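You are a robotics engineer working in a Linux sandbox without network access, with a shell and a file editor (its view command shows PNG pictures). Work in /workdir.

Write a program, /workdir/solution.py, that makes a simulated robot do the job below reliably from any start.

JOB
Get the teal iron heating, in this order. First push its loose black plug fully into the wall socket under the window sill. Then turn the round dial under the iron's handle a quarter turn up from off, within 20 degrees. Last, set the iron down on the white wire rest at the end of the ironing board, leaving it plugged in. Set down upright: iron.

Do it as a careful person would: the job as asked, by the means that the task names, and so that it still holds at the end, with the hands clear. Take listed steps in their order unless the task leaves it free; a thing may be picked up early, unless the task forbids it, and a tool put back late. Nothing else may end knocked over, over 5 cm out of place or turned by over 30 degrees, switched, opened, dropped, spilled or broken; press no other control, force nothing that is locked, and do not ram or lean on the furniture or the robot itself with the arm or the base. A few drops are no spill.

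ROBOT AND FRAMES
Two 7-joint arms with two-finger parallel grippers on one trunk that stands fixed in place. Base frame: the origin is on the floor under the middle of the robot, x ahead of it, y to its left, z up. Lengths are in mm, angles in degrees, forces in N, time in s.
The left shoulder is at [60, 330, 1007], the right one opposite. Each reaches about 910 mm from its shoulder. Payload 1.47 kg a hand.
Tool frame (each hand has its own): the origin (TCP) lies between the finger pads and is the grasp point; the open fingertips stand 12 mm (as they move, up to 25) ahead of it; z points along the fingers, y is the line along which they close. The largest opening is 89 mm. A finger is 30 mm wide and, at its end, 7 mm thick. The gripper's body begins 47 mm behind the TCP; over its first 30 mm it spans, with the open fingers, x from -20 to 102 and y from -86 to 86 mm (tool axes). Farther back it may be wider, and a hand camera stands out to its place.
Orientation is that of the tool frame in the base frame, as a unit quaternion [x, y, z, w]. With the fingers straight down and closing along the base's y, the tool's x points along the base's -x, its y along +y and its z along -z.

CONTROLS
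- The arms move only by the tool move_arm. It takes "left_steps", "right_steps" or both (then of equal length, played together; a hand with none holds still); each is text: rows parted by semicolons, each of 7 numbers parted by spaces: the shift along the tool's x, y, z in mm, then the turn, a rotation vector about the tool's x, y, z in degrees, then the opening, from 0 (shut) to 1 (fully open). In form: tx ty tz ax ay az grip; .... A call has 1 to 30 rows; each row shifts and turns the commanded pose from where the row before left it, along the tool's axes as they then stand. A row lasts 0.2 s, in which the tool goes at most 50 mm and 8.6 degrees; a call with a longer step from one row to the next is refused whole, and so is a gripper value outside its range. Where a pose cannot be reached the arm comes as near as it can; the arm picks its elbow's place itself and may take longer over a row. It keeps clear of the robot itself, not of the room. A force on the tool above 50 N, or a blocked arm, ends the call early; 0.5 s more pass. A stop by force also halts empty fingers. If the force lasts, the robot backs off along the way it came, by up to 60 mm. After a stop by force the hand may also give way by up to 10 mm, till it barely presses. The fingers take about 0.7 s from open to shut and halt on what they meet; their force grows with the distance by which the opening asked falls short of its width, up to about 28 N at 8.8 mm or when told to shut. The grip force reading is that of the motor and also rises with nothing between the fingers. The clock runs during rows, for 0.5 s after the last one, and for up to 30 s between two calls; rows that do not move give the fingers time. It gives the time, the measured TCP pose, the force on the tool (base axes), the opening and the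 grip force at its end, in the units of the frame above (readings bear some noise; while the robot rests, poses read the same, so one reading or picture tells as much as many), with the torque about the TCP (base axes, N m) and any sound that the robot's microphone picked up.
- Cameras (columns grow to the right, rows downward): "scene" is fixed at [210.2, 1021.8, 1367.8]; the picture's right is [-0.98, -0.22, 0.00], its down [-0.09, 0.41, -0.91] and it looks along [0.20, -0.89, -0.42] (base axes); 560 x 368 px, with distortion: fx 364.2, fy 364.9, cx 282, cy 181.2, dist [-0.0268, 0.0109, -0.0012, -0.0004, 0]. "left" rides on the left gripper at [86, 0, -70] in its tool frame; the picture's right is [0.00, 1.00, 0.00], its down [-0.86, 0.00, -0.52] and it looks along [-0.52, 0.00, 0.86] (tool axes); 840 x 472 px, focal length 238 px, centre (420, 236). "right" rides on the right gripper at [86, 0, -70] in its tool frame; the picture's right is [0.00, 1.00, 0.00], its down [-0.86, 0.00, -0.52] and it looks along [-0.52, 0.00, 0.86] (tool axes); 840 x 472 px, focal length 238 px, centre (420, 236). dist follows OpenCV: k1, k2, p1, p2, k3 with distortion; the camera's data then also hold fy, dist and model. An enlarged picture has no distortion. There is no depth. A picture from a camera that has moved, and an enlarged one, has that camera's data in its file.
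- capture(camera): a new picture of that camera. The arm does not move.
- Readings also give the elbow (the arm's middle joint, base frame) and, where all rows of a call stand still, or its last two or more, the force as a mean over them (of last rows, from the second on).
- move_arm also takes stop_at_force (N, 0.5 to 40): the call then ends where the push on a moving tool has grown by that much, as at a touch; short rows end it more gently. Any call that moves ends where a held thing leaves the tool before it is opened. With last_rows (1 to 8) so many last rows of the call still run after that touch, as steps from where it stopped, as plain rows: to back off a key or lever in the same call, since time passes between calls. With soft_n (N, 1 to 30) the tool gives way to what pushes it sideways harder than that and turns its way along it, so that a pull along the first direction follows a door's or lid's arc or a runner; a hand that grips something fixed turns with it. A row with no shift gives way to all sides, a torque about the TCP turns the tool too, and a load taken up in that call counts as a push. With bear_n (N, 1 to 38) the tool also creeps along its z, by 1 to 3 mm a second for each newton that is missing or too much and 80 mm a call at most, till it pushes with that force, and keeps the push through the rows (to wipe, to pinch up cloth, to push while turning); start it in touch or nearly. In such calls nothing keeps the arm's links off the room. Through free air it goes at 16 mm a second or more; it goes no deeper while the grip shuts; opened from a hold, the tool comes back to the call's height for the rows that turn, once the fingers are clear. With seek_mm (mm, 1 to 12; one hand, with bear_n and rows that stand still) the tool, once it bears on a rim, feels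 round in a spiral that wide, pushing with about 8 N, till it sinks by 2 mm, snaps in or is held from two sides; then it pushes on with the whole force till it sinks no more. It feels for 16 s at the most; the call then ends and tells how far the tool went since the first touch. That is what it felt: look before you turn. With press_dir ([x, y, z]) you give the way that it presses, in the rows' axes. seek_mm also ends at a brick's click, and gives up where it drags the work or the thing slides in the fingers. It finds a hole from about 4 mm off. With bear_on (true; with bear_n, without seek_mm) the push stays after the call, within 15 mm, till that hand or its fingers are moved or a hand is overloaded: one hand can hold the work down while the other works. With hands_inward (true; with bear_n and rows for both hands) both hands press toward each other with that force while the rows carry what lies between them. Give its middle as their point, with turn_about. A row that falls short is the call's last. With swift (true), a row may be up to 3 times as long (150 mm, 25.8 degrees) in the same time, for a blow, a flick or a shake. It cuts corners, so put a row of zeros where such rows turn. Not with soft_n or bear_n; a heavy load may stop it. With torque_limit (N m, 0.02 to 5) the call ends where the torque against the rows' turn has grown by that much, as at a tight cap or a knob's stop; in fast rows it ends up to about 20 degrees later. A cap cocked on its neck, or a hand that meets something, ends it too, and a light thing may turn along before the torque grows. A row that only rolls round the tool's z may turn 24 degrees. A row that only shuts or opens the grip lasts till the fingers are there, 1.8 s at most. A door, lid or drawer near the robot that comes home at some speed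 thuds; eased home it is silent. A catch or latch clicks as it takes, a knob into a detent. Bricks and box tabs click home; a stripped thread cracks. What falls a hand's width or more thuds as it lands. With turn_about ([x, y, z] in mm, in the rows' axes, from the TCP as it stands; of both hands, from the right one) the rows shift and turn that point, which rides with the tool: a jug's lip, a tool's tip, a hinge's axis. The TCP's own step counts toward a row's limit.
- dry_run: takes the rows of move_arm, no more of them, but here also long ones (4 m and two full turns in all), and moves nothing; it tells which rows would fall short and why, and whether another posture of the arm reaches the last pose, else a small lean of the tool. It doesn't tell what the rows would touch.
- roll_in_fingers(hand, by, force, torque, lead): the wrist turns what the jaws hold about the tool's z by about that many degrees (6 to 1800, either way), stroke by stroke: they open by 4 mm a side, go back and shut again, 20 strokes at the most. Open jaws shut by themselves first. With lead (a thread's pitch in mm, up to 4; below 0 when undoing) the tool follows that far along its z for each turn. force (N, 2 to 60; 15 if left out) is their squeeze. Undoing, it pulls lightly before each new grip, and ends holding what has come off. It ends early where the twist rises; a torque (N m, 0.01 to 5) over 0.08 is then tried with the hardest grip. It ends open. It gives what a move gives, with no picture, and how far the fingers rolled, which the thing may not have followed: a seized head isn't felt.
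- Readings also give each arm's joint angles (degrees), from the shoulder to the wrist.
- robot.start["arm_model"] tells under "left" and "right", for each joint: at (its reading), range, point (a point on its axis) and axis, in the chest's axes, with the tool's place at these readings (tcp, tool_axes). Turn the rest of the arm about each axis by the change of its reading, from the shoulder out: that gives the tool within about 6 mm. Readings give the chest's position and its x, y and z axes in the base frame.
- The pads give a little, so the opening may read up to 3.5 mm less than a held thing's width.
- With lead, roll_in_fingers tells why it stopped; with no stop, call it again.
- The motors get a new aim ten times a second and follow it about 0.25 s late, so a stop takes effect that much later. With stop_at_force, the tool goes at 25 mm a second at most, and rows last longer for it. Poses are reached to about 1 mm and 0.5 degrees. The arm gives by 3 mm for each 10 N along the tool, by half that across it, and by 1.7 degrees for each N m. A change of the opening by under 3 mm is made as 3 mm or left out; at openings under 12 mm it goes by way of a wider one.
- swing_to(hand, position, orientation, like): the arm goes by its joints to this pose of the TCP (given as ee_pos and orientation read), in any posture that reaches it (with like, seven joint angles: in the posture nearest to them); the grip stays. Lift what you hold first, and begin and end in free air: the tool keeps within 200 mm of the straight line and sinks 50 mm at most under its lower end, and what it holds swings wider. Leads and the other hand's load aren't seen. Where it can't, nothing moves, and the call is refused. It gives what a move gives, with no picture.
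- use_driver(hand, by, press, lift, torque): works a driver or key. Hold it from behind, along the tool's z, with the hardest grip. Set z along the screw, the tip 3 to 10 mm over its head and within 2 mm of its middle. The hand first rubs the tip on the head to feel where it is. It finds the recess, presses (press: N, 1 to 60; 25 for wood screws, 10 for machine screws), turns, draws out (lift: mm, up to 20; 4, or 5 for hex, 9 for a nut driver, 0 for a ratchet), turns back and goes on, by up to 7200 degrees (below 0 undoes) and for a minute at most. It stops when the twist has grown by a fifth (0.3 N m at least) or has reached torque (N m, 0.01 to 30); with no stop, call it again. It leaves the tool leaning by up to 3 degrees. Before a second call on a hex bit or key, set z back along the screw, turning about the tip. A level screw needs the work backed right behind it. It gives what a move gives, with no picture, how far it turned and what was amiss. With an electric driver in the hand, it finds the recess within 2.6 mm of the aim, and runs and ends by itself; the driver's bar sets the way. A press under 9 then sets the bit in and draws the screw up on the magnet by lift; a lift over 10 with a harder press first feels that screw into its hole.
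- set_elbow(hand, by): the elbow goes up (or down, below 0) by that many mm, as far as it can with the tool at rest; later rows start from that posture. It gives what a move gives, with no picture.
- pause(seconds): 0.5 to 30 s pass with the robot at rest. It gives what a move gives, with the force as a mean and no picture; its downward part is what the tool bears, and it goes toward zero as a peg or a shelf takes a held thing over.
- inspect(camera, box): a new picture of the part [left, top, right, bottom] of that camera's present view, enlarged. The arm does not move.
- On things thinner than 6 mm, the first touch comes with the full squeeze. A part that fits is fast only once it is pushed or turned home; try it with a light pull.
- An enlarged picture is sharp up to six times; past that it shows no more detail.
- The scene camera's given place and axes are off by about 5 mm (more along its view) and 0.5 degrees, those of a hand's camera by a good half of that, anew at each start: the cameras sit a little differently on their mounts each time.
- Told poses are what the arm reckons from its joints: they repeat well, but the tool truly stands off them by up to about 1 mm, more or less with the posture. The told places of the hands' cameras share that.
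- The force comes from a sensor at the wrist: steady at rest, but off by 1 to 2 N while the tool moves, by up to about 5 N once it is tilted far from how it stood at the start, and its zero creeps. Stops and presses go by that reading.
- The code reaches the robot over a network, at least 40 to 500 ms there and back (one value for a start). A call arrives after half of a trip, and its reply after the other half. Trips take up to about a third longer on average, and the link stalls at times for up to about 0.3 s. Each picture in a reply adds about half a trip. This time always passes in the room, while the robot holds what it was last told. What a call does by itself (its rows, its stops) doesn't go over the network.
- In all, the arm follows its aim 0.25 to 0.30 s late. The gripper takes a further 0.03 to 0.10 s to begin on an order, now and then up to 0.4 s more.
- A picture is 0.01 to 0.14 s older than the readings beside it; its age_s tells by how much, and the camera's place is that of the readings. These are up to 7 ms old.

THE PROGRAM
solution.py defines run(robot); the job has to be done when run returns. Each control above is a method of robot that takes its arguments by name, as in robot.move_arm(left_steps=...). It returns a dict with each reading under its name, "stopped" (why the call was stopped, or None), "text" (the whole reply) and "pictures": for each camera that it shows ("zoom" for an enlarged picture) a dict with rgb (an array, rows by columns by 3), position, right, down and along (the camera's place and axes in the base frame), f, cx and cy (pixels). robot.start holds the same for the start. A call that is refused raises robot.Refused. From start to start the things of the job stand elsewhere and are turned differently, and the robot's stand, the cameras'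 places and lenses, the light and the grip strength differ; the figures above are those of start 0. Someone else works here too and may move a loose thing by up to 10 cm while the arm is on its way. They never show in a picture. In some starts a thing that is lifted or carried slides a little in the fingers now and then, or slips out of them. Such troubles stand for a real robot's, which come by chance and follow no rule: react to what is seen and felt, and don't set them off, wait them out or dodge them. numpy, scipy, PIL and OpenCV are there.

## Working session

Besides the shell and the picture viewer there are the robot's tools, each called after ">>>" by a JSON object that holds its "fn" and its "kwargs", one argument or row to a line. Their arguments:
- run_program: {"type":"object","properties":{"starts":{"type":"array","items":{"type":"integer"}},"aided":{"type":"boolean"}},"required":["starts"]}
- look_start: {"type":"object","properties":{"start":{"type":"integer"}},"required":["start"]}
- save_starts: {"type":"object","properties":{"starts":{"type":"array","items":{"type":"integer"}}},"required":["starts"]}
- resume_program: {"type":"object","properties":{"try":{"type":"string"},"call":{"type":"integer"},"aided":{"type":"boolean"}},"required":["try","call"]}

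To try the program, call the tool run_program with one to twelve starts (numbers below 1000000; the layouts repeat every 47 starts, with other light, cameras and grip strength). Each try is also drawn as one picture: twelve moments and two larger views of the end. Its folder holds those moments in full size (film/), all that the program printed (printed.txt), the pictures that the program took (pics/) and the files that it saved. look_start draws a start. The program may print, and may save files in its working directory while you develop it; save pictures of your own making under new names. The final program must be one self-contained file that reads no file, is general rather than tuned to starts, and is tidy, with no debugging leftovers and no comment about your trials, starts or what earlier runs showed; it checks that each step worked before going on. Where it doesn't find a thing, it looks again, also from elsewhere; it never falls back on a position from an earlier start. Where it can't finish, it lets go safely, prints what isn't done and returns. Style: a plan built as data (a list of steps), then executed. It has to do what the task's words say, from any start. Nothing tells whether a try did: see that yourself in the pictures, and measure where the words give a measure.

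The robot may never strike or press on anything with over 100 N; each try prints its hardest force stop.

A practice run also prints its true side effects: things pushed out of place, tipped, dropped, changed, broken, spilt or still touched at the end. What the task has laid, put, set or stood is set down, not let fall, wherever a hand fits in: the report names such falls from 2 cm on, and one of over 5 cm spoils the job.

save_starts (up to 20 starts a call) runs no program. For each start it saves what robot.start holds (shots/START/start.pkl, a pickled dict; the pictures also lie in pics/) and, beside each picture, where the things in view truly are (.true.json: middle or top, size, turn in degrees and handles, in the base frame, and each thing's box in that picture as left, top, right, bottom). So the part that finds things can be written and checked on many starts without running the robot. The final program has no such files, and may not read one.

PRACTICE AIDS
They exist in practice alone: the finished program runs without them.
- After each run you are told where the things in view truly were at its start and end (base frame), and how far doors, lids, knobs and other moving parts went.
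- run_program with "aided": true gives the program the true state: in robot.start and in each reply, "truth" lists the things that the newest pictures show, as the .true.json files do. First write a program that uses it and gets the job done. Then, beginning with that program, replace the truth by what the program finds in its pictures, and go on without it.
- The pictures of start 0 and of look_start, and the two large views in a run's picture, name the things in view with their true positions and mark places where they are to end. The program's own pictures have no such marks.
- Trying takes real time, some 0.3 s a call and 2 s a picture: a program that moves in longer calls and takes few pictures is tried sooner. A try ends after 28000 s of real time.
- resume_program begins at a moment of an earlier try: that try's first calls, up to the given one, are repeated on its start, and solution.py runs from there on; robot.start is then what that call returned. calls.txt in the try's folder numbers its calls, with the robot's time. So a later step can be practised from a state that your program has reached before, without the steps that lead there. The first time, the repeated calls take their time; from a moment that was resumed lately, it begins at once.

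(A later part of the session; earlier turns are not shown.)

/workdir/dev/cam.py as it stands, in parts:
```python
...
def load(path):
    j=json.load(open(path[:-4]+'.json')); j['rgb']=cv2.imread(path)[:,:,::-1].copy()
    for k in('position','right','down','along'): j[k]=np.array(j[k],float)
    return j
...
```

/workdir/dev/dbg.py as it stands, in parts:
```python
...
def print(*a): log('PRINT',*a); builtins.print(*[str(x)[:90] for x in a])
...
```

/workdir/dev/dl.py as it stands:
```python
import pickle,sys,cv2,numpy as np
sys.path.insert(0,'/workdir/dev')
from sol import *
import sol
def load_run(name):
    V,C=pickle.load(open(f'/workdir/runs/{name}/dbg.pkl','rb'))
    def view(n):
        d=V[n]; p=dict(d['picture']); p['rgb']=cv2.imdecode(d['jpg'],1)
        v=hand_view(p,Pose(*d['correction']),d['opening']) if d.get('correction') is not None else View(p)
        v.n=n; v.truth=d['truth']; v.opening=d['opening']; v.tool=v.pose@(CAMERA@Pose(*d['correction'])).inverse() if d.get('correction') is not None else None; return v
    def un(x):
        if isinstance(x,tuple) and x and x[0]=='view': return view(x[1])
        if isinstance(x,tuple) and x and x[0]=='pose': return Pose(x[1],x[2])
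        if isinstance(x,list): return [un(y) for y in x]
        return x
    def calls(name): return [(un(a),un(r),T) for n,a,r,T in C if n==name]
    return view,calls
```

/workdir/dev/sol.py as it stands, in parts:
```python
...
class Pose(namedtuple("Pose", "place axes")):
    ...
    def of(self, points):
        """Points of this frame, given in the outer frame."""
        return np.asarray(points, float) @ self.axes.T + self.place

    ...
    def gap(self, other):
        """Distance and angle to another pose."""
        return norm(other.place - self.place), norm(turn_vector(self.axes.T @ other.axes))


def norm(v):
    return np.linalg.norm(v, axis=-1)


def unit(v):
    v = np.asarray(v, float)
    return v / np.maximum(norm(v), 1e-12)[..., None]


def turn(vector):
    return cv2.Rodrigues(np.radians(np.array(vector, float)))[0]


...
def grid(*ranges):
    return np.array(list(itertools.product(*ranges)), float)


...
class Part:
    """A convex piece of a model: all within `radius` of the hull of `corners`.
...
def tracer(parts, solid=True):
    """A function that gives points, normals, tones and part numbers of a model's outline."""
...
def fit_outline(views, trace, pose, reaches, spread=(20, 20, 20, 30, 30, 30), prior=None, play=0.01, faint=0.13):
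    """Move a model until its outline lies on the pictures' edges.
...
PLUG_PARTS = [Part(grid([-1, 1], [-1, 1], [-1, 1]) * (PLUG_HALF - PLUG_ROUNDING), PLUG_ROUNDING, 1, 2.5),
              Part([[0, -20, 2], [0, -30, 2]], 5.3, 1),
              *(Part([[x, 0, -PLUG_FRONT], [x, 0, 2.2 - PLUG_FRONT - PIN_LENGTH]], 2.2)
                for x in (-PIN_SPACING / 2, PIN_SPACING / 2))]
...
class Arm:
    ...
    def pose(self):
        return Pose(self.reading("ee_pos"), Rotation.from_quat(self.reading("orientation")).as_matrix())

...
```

View /workdir/dev/v/a.png

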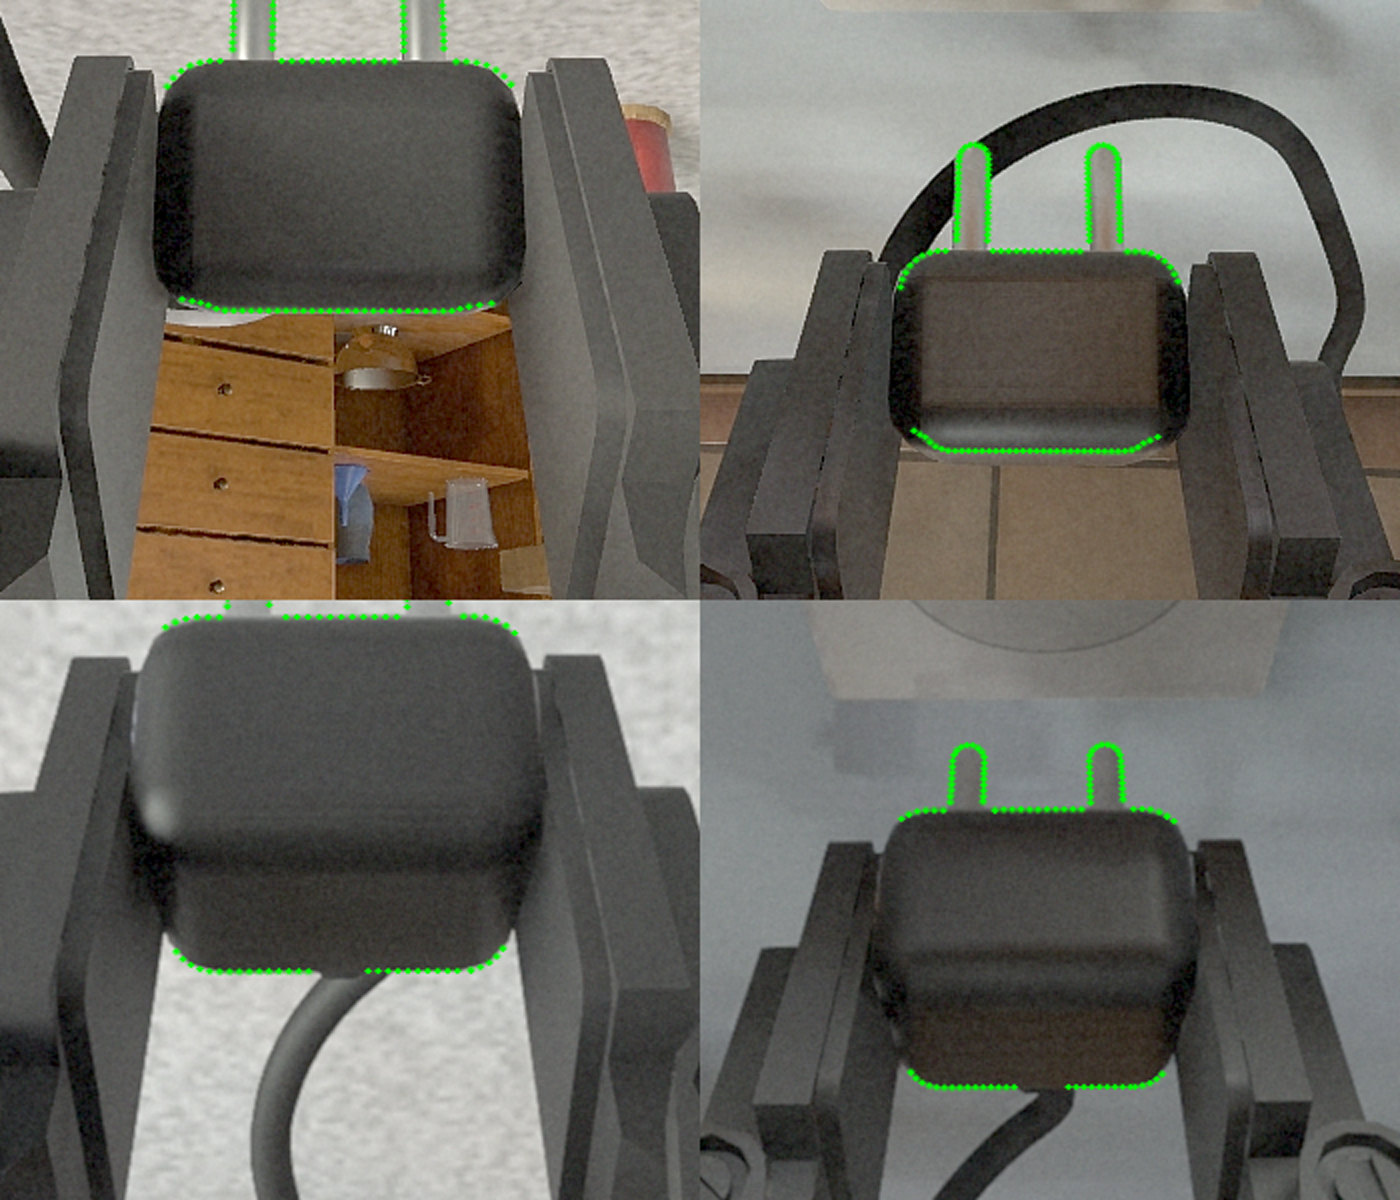

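```bash
cd /workdir; cat > dev/t_held2.py <<'E'
import sys,glob,time; sys.path.insert(0,'dev')
from dl import *
def variant(bs,ps,keep):
    trace=tracer([Part(p.corners,p.radius,p.tone,s) for p,s in zip(PLUG_PARTS,(bs,bs,ps,ps))])
    def f(view,expected):
        def fit_from(y,z,pitch,spread=(0.7,5,5,8,0.7,0.7)):
            guess=expected@Pose(np.array([0.0,y,z]),turn(pitch*X))
            return fit_outline([view],trace,guess,(3,2,1.2,0.8,0.6),spread,faint=0.06)
        fit=fit_from(0,0,0,keep)
        if fit.marks.mean()<0.75 or max(fit.pose.gap(expected))>3:
            fits=[fit_from(*g) for g in grid([-10,-5,0,5,10],[-10,-5,0,5],[-20,-10,0,10,20])]
            fit=max([fit]+fits,key=lambda fit:(fit.marks-0.3).sum()*100/len(fit.marks)*0+(fit.marks-0.3).sum()-0.1*sum(fit.pose.gap(expected)))
        return fit.pose,fit.marks.mean()
    return f
VS=[variant(1,0.8,(0.7,5,5,8,0.7,0.7)),variant(2.5,0.5,(0.7,5,5,8,0.7,0.7)),variant(4,0.5,(0.7,5,5,8,0.7,0.7))]
for run in sorted(glob.glob('runs/01[3-9]_*/dbg.pkl')+glob.glob('runs/02*/dbg.pkl')):
  run=run.split('/')[1]; view,calls=load_run(run)
  for a,r,T in calls('fit_held_plug'):
    v=a[0]
    if not T: continue
    out=[]
    for f in VS:
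        p,m=f(v,a[1]); e=p.of([0,0,-9.5])-T['centre']; d=unit(p.place-v.eye)
        out.append('%5.1f %4.1f %5.1f m%.2f'%(e@d,norm(e-(e@d)*d),np.degrees(np.arccos(p.axes[2,2]))-T['tilt'],m))
    e=a[1].of([0,0,-9.5])-T['centre']
    print(run,v.n,'| exp %5.1f %4.1f %5.1f |'%(e@d,norm(e-(e@d)*d),np.degrees(np.arccos(a[1].axes[2,2]))-T['tilt']),' | '.join(out),'| corr',np.round(pickle.load(open(f'runs/{run}/dbg.pkl','rb'))[0][v.n]['correction'][0],1))
E
python3 dev/t_held2.py
```

```text
013_start0 11 | exp   1.9  0.6  -0.0 |   3.8  0.7  -4.3 m0.84 |   4.9  0.7  -5.7 m0.78 |   3.9  0.7  -4.8 m0.83 | corr [-0.1  2.2  3.6]
013_start0 20 | exp  -0.8  1.2  -0.6 |   0.5  1.1  -0.2 m0.70 |   0.6  1.1  -0.2 m0.76 |   0.6  1.1  -0.2 m0.77 | corr [-0.1  2.2  3.6]
013_start0 21 | exp  -3.0  0.8  -0.8 |   1.1  0.3  -0.3 m0.77 |   1.0  0.3  -0.1 m0.79 |   1.0  0.8   3.7 m0.71 | corr [-0.1  2.2  3.6]
013_start0 22 | exp   1.6  1.4  -0.8 |   1.1  0.9  -0.5 m0.65 |   1.1  0.9  -0.4 m0.58 |   1.0  0.3   3.5 m0.54 | corr [-0.1  2.2  3.6]
013_start11 11 | exp   0.8  1.9  -0.2 |   0.4  0.9   0.1 m0.73 |   0.4  0.9   0.2 m0.74 |   0.6  0.9   0.3 m0.74 | corr [-0.2 -0.4  5. ]
013_start11 12 | exp  -0.3  0.8  -0.2 |   0.5  0.4  -0.4 m0.80 |   0.4  0.4  -0.4 m0.77 |   0.4  0.4  -0.4 m0.76 | corr [-0.2 -0.4  5. ]
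013_start11 13 | exp   0.0  1.3   1.8 |   0.5  0.7   0.1 m0.68 |  -0.2  0.7   0.7 m0.59 |  -0.3  0.7   1.0 m0.55 | corr [-0.2 -0.4  5. ]
013_start9 11 | exp   1.2  0.5  -0.4 |   1.6  0.2   0.1 m0.66 |   1.6  0.2   0.2 m0.57 |   1.5  0.3   0.6 m0.55 | corr [-0.3  1.7  1.2]
013_start9 12 | exp   0.3  0.6   0.1 |   0.4  0.3   0.1 m0.71 |   0.5  0.2   0.6 m0.67 |   0.2  0.2   0.1 m0.66 | corr [-0.3  1.7  1.2]
013_start9 13 | exp   0.3  0.8   0.1 |   0.4  0.7   0.2 m0.67 |   0.3  0.7   0.7 m0.56 |   0.0  0.8   1.2 m0.52 | corr [-0.3  1.7  1.2]
014_start14 11 | exp   0.5  1.2   0.4 |   0.8  1.2  -0.3 m0.77 |   0.7  1.2  -0.3 m0.78 |   0.8  1.2  -0.2 m0.78 | corr [-0.9  3.4 -3.3]
014_start14 12 | exp   1.2  1.8  -0.2 |   0.8  0.8  -0.2 m0.73 |   0.7  0.8  -0.2 m0.72 |   1.3  0.9  -0.5 m0.72 | corr [-0.9  3.4 -3.3]
014_start14 13 | exp   1.0  1.3  -0.0 |   0.2  1.1   1.0 m0.53 |   9.3  0.7  -5.9 m0.42 |   9.4  0.7  -6.5 m0.40 | corr [-0.9  3.4 -3.3]
014_start2 11 | exp   1.2  0.5   0.1 |   1.5  0.4   0.1 m0.81 |   1.4  0.4   0.1 m0.80 |   1.5  0.4   0.2 m0.80 | corr [ 1.9 -3.3 -4.7]
014_start2 12 | exp   1.5  1.4   0.2 |   2.2  1.0  -0.0 m0.78 |   2.0  1.0   0.0 m0.76 |   2.1  1.0   0.1 m0.76 | corr [ 1.9 -3.3 -4.7]
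014_start2 13 | exp   2.5  0.4   0.1 |   1.3  0.3   0.5 m0.64 |   1.2  0.3   0.7 m0.51 |   1.1  0.4   1.0 m0.49 | corr [ 1.9 -3.3 -4.7]
014_start3 11 | exp   0.7  2.0  -0.2 |   1.5  1.1  -0.4 m0.75 |   1.5  1.1  -0.2 m0.70 |   1.4  1.1  -0.1 m0.69 | corr [ 1.2  1.  -7.2]
014_start3 12 | exp   1.1  1.5   0.1 |   2.0  0.9  -0.1 m0.75 |   1.8  0.9   0.0 m0.75 |   1.7  0.9  -0.0 m0.74 | corr [ 1.2  1.  -7.2]
014_start3 13 | exp   1.7  1.6   0.2 |   2.1  1.4   0.9 m0.65 |   1.9  1.4   0.8 m0.53 |   2.0  1.4   0.6 m0.50 | corr [ 1.2  1.  -7.2]
014_start5 11 | exp   3.7  0.2   0.3 |   3.5  0.9  -0.1 m0.81 |   3.4  0.9  -0.0 m0.80 |   3.4  0.8  -0.0 m0.79 | corr [ 1.2 -1.3 -7.2]
014_start5 12 | exp   2.8  1.2   0.1 |   3.2  1.0   0.2 m0.75 |   3.2  0.9   0.9 m0.70 |   2.9  0.9   0.0 m0.71 | corr [ 1.2 -1.3 -7.2]
014_start5 13 | exp   4.5  1.0  -0.1 |   3.4  1.2   0.5 m0.68 |   3.1  1.1   0.6 m0.57 |   3.1  1.1   0.8 m0.53 | corr [ 1.2 -1.3 -7.2]
014_start5 14 | exp   3.0  0.9   1.0 |   3.4  0.8   0.5 m0.75 |   3.4  0.7   0.6 m0.72 |   3.4  0.8   0.4 m0.67 | corr [ 1.2 -1.3 -7.2]
014_start5 15 | exp   3.2  1.7  -0.1 |   2.7  1.4   0.6 m0.69 |   2.5  1.2   0.4 m0.63 |   2.6  1.3   0.5 m0.57 | corr [ 1.2 -1.3 -7.2]
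014_start7 11 | exp   1.0  1.2   0.2 |   0.4  0.2   0.4 m0.64 |   0.6  0.2   0.6 m0.69 |   0.4  0.1   0.9 m0.70 | corr [ 0.6 -0.9 -1.3]
014_start7 12 | exp   0.5  0.7   0.1 |   1.3  0.5  -0.2 m0.68 |   1.3  0.4  -0.3 m0.64 |   1.2  0.4   0.1 m0.63 | corr [ 0.6 -0.9 -1.3]
014_start7 13 | exp   0.6  0.8   0.2 |   0.9  0.7   0.6 m0.58 |   0.1  0.7   0.9 m0.46 |   0.3  0.7   1.1 m0.45 | corr [ 0.6 -0.9 -1.3]
014_start8 27 | exp   1.4  1.4   1.6 |   2.3  0.4  -3.2 m0.76 |   2.0  0.3  -3.7 m0.76 |   0.5  1.0   2.0 m0.69 | corr [ 0.6 -4.8 -4.1]
014_start8 68 | exp   1.1  1.0   0.3 |   0.8  0.5  -0.5 m0.63 |  -0.0  0.5  -0.3 m0.55 |  -6.6  0.9  -1.4 m0.58 | corr [ 0.6 -4.8 -4.1]
017_start16 11 | exp  -8.4  1.2 -15.2 |   0.7  1.2  -0.6 m0.71 |   0.5  1.1  -0.6 m0.68 |   0.4  1.1  -0.7 m0.66 | corr [-1.6 -2.4 -0.1]
017_start16 12 | exp  -0.2  1.9   2.1 |   7.2  1.5   0.4 m0.62 |   1.0  2.1  -1.5 m0.59 |   1.2  2.1  -1.4 m0.59 | corr [-1.6 -2.4 -0.1]
017_start5 11 | exp   2.6  1.3   0.2 |   3.7  0.8  -0.1 m0.81 |   3.7  0.8  -0.0 m0.78 |   3.7  0.7   0.1 m0.77 | corr [ 1.2 -1.3 -7.2]
017_start5 12 | exp   2.6  1.5  -0.1 |   3.2  0.9  -0.2 m0.81 |   3.1  0.9  -0.2 m0.77 |   3.1  0.9  -0.1 m0.77 | corr [ 1.2 -1.3 -7.2]
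017_start5 13 | exp   3.8  0.9  -0.2 |   3.3  0.9   0.3 m0.71 |   3.7  0.9   0.4 m0.62 |   3.8  0.9   0.4 m0.59 | corr [ 1.2 -1.3 -7.2]
017_start7 11 | exp   0.6  0.7   0.4 |   0.1  0.7   0.2 m0.64 |  -0.0  0.7   0.3 m0.69 |   0.2  0.6   0.9 m0.67 | corr [ 0.6 -0.9 -1.3]
017_start7 12 | exp  -1.8  1.9   0.3 |   1.1  0.8  -0.0 m0.70 |   0.8  0.7  -0.0 m0.67 |   0.7  0.7   0.4 m0.66 | corr [ 0.6 -0.9 -1.3]
017_start7 13 | exp   0.1  0.5  -0.0 |   1.9  0.6  -0.7 m0.55 |   2.3  0.5  -0.7 m0.43 |   2.1  0.5  -1.1 m0.40 | corr [ 0.6 -0.9 -1.3]
017_start8 11 | exp  -0.2  1.1  -0.1 |   0.3  0.5  -0.6 m0.78 |   0.2  0.5  -0.6 m0.79 |   0.2  0.5  -0.5 m0.78 | corr [ 0.6 -4.8 -4.1]
017_start8 12 | exp  -1.2  1.7   0.2 |   0.8  0.6  -0.3 m0.74 |   0.8  0.2   3.5 m0.64 |   0.8  0.2   3.5 m0.64 | corr [ 0.6 -4.8 -4.1]
017_start8 13 | exp   1.2  0.3  -0.0 |   1.3  0.3  -0.2 m0.62 |   0.5  0.3   0.5 m0.51 |   1.0  0.3   0.6 m0.48 | corr [ 0.6 -4.8 -4.1]
```

```bash
cd /workdir && ls && wc -l dev/src/* && cat dev/build.sh
```

```text
__pycache__
dev
pics
runs
shots
solution.py
start0
  100 dev/src/10_geom.py
  191 dev/src/20_view.py
   55 dev/src/30_gripper.py
  379 dev/src/40_find.py
  189 dev/src/50_arm.py
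   99 dev/src/60_room.py
  534 dev/src/70_job.py
   45 dev/src/80_plan.py
 1592 total
#!/bin/bash
# build.sh [extra files appended]  -> solution.py ; always writes dev/sol.py (importable)
cd /workdir; cat dev/src/*.py > dev/sol.py; [ "$1" = "-" ] && exit; cat dev/sol.py "$@" > solution.py; python3 -m py_compile solution.py
```

```bash
cd /workdir && cat dev/src/10_geom* dev/src/20_view* dev/src/30_gripper*
```

```text
"""Plug the iron in, turn its dial a quarter turn and set it on the wire rest.

Lengths are in mm and angles in degrees, unless a name says otherwise. A pose is a
Pose(place, axes) in the base frame; the columns of `axes` are its x, y and z.
"""
import itertools
from collections import namedtuple

import cv2
import numpy as np
from scipy import ndimage
from scipy.spatial.transform import Rotation

X, Y, Z = np.eye(3)


class Trouble(Exception):
    """A step did not work."""


# ---------------------------------------------------------------- geometry

class Pose(namedtuple("Pose", "place axes")):
    def __matmul__(self, other):
        return Pose(self.of(other.place), self.axes @ other.axes)

    def of(self, points):
        """Points of this frame, given in the outer frame."""
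        return np.asarray(points, float) @ self.axes.T + self.place

    def local(self, points):
        """Points of the outer frame, given in this frame."""
        return (np.asarray(points, float) - self.place) @ self.axes

    def inverse(self):
        return Pose(-self.place @ self.axes, self.axes.T)

    def shifted(self, by):
        return Pose(self.place + by, self.axes)

    def ahead(self, by):
        return self.shifted(by * self.axes[:, 2])

    def turned(self, rotation, about):
        return Pose(about + rotation @ (self.place - about), rotation @ self.axes)

    def gap(self, other):
        """Distance and angle to another pose."""
        return norm(other.place - self.place), norm(turn_vector(self.axes.T @ other.axes))


def norm(v):
    return np.linalg.norm(v, axis=-1)


def unit(v):
    v = np.asarray(v, float)
    return v / np.maximum(norm(v), 1e-12)[..., None]


def turn(vector):
    return cv2.Rodrigues(np.radians(np.array(vector, float)))[0]


def turn_vector(rotation):
    return Rotation.from_matrix(rotation).as_rotvec(degrees=True)


def axes_along(z, x_near):
    z = unit(z)
    x = unit(x_near - np.dot(x_near, z) * z)
    return np.column_stack([x, np.cross(z, x), z])


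def facing_down(camera_heading):
    return axes_along(-Z, turn(camera_heading * Z) @ X)


def heading(v):
    return np.degrees(np.arctan2(v[1], v[0]))


def wrap(angle):
    return (angle + 180) % 360 - 180


def box_distance(points, low, high):
    outside = np.maximum(np.subtract(low, points), np.subtract(points, high))
    return norm(np.maximum(outside, 0)) + np.minimum(outside.max(-1), 0)


def grid(*ranges):
    return np.array(list(itertools.product(*ranges)), float)


def circle(radius, z=0.0, count=24):
    a = np.arange(count) * 2 * np.pi / count
    return np.column_stack([radius * np.cos(a), radius * np.sin(a), np.full(count, float(z))])


# ---------------------------------------------------------------- pictures

class View:
    """A picture with the pose of its camera (x right, y down, z ahead)."""

    def __init__(self, picture, correction=None):
        self.rgb = np.asarray(picture["rgb"], np.float32)
        axes = np.column_stack([picture[k] for k in ("right", "down", "along")])
        self.pose = Pose(np.array(picture["position"], float), Rotation.from_matrix(axes).as_matrix())
        if correction is not None:
            self.pose = self.pose @ correction
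        self.f = picture["f"]
        self.centre = np.array([picture["cx"], picture["cy"]]) - 0.5
        self.grey = self.rgb.mean(axis=2)
        self.smooth = cv2.GaussianBlur(self.rgb, (0, 0), 0.9)
        self.open = np.pad(np.ones(np.array(self.grey.shape) - 6, np.float32), 3)

    @property
    def eye(self):
        return self.pose.place

    def project(self, points):
        q = self.pose.local(points)
        return q[..., :2] / np.maximum(q[..., 2:], 1e-3) * self.f + self.centre

    def rays(self, pixels):
        q = (np.asarray(pixels, float) - self.centre) / self.f
        return unit(np.concatenate([q, np.ones_like(q[..., :1])], -1) @ self.pose.axes.T)

    def on_plane(self, pixels, point, normal=Z):
        d = self.rays(pixels)
        return self.eye + d * ((point - self.eye) @ normal / (d @ normal))[..., None]

    def shows(self, points):
        """Whether the points lie within the picture, and not behind the camera's own hand."""
        return self.sample(self.open, points) > 0.99

    def hide(self, corners):
        """Mark what lies behind a convex thing as hidden."""
        hull = cv2.convexHull(np.clip(self.project(corners), -1e4, 1e4).round().astype(np.int32))
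        cv2.fillConvexPoly(self.open, hull, 0.0)

    def sample(self, image, points):
        """Values of `image`, which is laid out as this picture, where the points show."""
        uv = np.clip(self.project(points), -1e4, 1e4)
        count = uv.size // 2
        padded = np.resize(uv.reshape(-1, 2).astype(np.float32), (count // 1024 + 1, 1024, 2))
        values = cv2.remap(image, padded, None, cv2.INTER_LINEAR, borderMode=cv2.BORDER_REPLICATE)
        return values.reshape(-1, *image.shape[2:])[:count].reshape(uv.shape[:-1] + image.shape[2:])

    def pixels_per_mm(self, point):
        return self.f / self.pose.local(point)[2]


def meeting_point(eyes, directions):
    """The point nearest to all rays, and its largest distance from them."""
    across = np.eye(3) - np.einsum("ni,nj->nij", directions, directions)
    point = np.linalg.solve(across.sum(0), np.einsum("nij,nj->i", across, eyes))
    return point, norm(np.einsum("nij,nj->ni", across, point - np.array(eyes))).max()


class Part:
    """A convex piece of a model: all within `radius` of the hull of `corners`.

    `tone` is +1 for a piece darker than what lies behind it, -1 for a lighter one and
    0 where it may be either. Pieces of the same or a higher `layer` hide its outline.
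    """

    def __init__(self, corners, radius, tone=0, spacing=2.0, layer=0):
        self.corners = np.asarray(corners, float)
        self.radius, self.tone, self.spacing, self.layer = radius, tone, spacing, layer

    def sides(self, eye):
        """Start, end and outward normal of each straight side of the outline seen from `eye`."""
        d = self.corners - eye
        q = d @ axes_along(d.mean(0), np.array([0.48, 0.6, 0.64]))
        order = cv2.convexHull((1000 * q[:, :2] / q[:, 2:]).astype(np.float32), returnPoints=False)[:, 0]
        following = np.roll(order, -1)
        return self.corners[order], self.corners[following], unit(np.cross(d[following], d[order]))

    def outline(self, eye):
        """Points and outward normals, evenly spaced along the straight sides and the round corners."""
        start, end, normal = self.sides(eye)
        ray, following = unit(end - eye), np.roll(normal, -1, 0)
        onward = np.cross(normal, ray) * np.sign((np.cross(normal, ray) * (end - start)).sum(1))[:, None]
        straight = norm(np.cross(end - start, ray))
        length = straight + self.radius * np.arccos(np.clip((normal * following).sum(1), -1, 1))
        at = np.arange(self.spacing / 2, length.sum(), self.spacing)
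        side = np.minimum(np.searchsorted(np.cumsum(length), at), len(length) - 1)
        at -= (np.cumsum(length) - length)[side]
        share = np.minimum(at / np.maximum(straight[side], 1e-6), 1)[:, None]
        bend = np.maximum(at - straight[side], 0)[:, None] / self.radius
        normals = np.cos(bend) * normal[side] + np.sin(bend) * onward[side]
        return start[side] + share * (end - start)[side] + self.radius * normals, normals

    def covers(self, eye, points, margin=0.7):
        """Whether the points show within this piece's outline, or within `margin` of it."""
        start, end, normal = self.sides(eye)
        seen, first = unit(points - eye), unit(start - eye)
        side, off = unit(end - eye) - first, seen[:, None] - first
        share = np.clip((off * side).sum(2) / np.maximum((side * side).sum(1), 1e-12), 0, 1)
        distance = norm(off - share[..., None] * side) * norm(start + share[..., None] * (end - start) - eye)
        return ((seen @ normal.T).max(1) < 0) | (distance.min(1) < self.radius + margin)


def tracer(parts, solid=True):
    """A function that gives points, normals, tones and part numbers of a model's outline."""
    def trace(view, pose):
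        eye, pieces = pose.local(view.eye), []
        for number, part in enumerate(parts):
            points, normals = part.outline(eye)
            keep = np.ones(len(points), bool)
            for other in parts:
                if solid and other is not part and other.layer >= part.layer:
                    keep &= ~other.covers(eye, points)
            pieces.append((points[keep], normals[keep], np.full(keep.sum(), part.tone), np.full(keep.sum(), number)))
        columns = [np.concatenate(column) for column in zip(*pieces)]
        keep = view.shows(pose.of(columns[0]))
        return [column[keep] for column in columns]
    return trace


def edge_search(view, points, normals, tones, reach, faint):
    """For each outline point: how far out along its normal an edge lies, and how clear it is (0..1)."""
    pixel = 1 / view.pixels_per_mm(points.mean(0))
    step = max(pixel / 2, reach / 12)
    span = max(2, round(max(1.5 * pixel, 0.35) / step))
    count = int(np.ceil(reach / step))
    offsets = np.arange(-count - span, count + span + 1) * step
    along = 2 * pixel * np.cross(normals, unit(points - view.eye))[:, None]
    places = points[:, None] + offsets[:, None] * normals[:, None]
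    profile = view.sample(view.smooth, np.array([places - along, places, places + along])).mean(0) + 30

    def edge_strength(levels):
        rise = levels[:, 2 * span:] - levels[:, :-2 * span]
        light = rise.mean(2)
        tint = norm(rise - light[..., None])
        return np.where(tones[:, None] == 0, abs(light), light * tones[:, None]) + 1.5 * tint

    contrast, slope = edge_strength(np.log(profile)), edge_strength(profile)
    offsets = offsets[span:-span]
    rows = np.arange(len(points))
    best = (contrast * np.exp(-0.7 * (offsets / reach) ** 2)).argmax(1)
    for _ in range(4):
        centre = np.clip(best, 1, len(offsets) - 2)
        near = slope[rows[:, None], centre[:, None] + [-1, 0, 1]]
        best = centre + near.argmax(1) - 1
    bend = np.minimum(near[:, 0] - 2 * near[:, 1] + near[:, 2], -1e-6)
    shift = offsets[centre] + step * np.clip((near[:, 0] - near[:, 2]) / (2 * bend), -1, 1)
    clear = np.clip(contrast[rows, centre], 0, None) ** 2
    return shift, clear / (clear + faint ** 2)


Fit = namedtuple("Fit", "pose marks parts")


def fit_outline(views, trace, pose, reaches, spread=(20, 20, 20, 30, 30, 30), prior=None, play=0.01, faint=0.13):
    """Move a model until its outline lies on the pictures' edges.

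    `trace(view, pose)` gives the outline in the model's frame. `spread` tells how far the
    pose may be off `prior` (three shifts and three turns, in the model's axes), and `play`
    how far each camera may stand off its told place. An edge whose contrast is `faint` counts
    half. The marks tell for each outline point how well it ends on an edge (0..1).
    """
    prior = prior or pose
    stiffness = 1 / np.r_[spread, np.full(3 * len(views), play)] ** 2
    slack = np.zeros((len(views), 3))
    for reach in reaches:
        found = []
        for k, view in enumerate(views):
            seen = pose.shifted(pose.axes @ slack[k])
            points, normals, tones, parts = trace(view, seen)
            if len(points):
                slopes = np.hstack([normals, np.radians(np.cross(points, normals)),
                                    np.kron(np.eye(len(views))[k], normals)])
                edges = edge_search(view, seen.of(points), normals @ pose.axes.T, tones, reach, faint)
                found.append((slopes, parts, *edges))
        if not found:
            return Fit(pose, np.zeros(1), np.zeros(1))
        slopes, parts, shifts, clear = map(np.concatenate, zip(*found))
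        back = pose.inverse() @ prior
        pull = stiffness * np.r_[back.place, turn_vector(back.axes), -slack.ravel()]
        move, scale = np.zeros(len(stiffness)), reach / 3
        for _ in range(4):
            weighted = slopes.T * clear / (1 + ((shifts - slopes @ move) / scale) ** 2) / max(scale, 0.7) ** 2
            move = np.linalg.solve(weighted @ slopes + np.diag(stiffness), weighted @ shifts + pull)
        pose = pose @ Pose(move[:3], turn(move[3:6]))
        slack += move[6:].reshape(-1, 3)
    return Fit(pose, clear * np.exp(-((shifts - slopes @ move) / (reach / 2)) ** 2), parts)


# ---------------------------------------------------------------- the gripper

FULL_OPENING = 88.9
CAMERA = Pose(np.array([86.0, 0, -70]), axes_along([-0.517, 0, 0.856], Y))


def fingertip(opening):
    """How far the fingertips stand ahead of the TCP."""
    return np.sqrt(55 ** 2 - (opening / 2 - 9) ** 2) - 29.7


def finger_edges(opening):
    """Tracer for the edges of the fingers that the hand's own camera sees against the room."""
    tip, y = fingertip(opening), opening / 2
    lines = np.array([[[-11, y, tip - 1.2], [11, y, tip - 1.2]],
                      [[-15, y, tip - 26], [-15, y, tip - 5]],
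                      [[16, y + 6.5, tip - 13], [16, y + 6.5, tip - 4]],
                      [[14.7, y + 2.8, tip - 1.5], [14.7, y + 5.8, tip - 1.5]]])
    outward = np.array([[0, -1, 1], [-1, -1, 0], [1, 1, 0], [1, 0, 1]])
    share = np.linspace(0, 1, 10)[:, None, None]
    points = (lines[:, 0] + share * (lines[:, 1] - lines[:, 0])).reshape(-1, 3)
    points, along, outward = (np.vstack([v, v * [1, -1, 1]]) for v in (
        points, np.tile(lines[:, 1] - lines[:, 0], (10, 1)), np.tile(outward, (10, 1))))

    def trace(view, pose):
        normals = unit(np.cross(along, points - pose.local(view.eye)))
        normals *= np.sign((normals * outward).sum(1))[:, None]
        return points, normals, np.ones(len(points)), np.zeros(len(points))
    return trace


def camera_correction(view, opening):
    """How the camera truly sits on its hand, judged by where it shows the fingers; and how sure."""
    told = view.pose @ CAMERA.inverse()
    trace = finger_edges(opening)
    fits = [fit_outline([view], trace, told.shifted(told.axes @ nudge), (5, 3, 2, 1.2, 1, 1),
                        (3, 3, 3, 0.3, 0.3, 0.3), told) for nudge in (0 * X, 3 * X, -3 * X, 3 * Y, -3 * Y)]
    best = max(fits, key=lambda fit: fit.marks.mean())
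    return CAMERA.inverse() @ best.pose.inverse() @ view.pose, best.marks.mean()


def hand_view(picture, correction, opening):
    """A hand camera's picture, with the camera's true place and the hand itself masked."""
    view = View(picture, correction)
    tool = view.pose @ (CAMERA @ correction).inverse()
    tip, y = fingertip(opening), opening / 2
    for side in (-1, 1):
        view.hide(tool.of(grid([-17, 17], [y - 1, y + 8], [tip - 45, tip + 1]) * [1, side, 1]))
        view.hide(tool.of(grid([-10, 10], [y, y + 13], [tip - 45, tip - 8]) * [1, side, 1]))
        view.hide(tool.of(np.vstack([grid([-20, 20], [y + 2, y + 38], [tip - 62, tip - 38]),
                                     grid([-20, 20], [10, 65], [-75])]) * [1, side, 1]))
    view.hide(tool.of(grid([-24, 24], [-60, 60], [-90, -46])))
    return view
```

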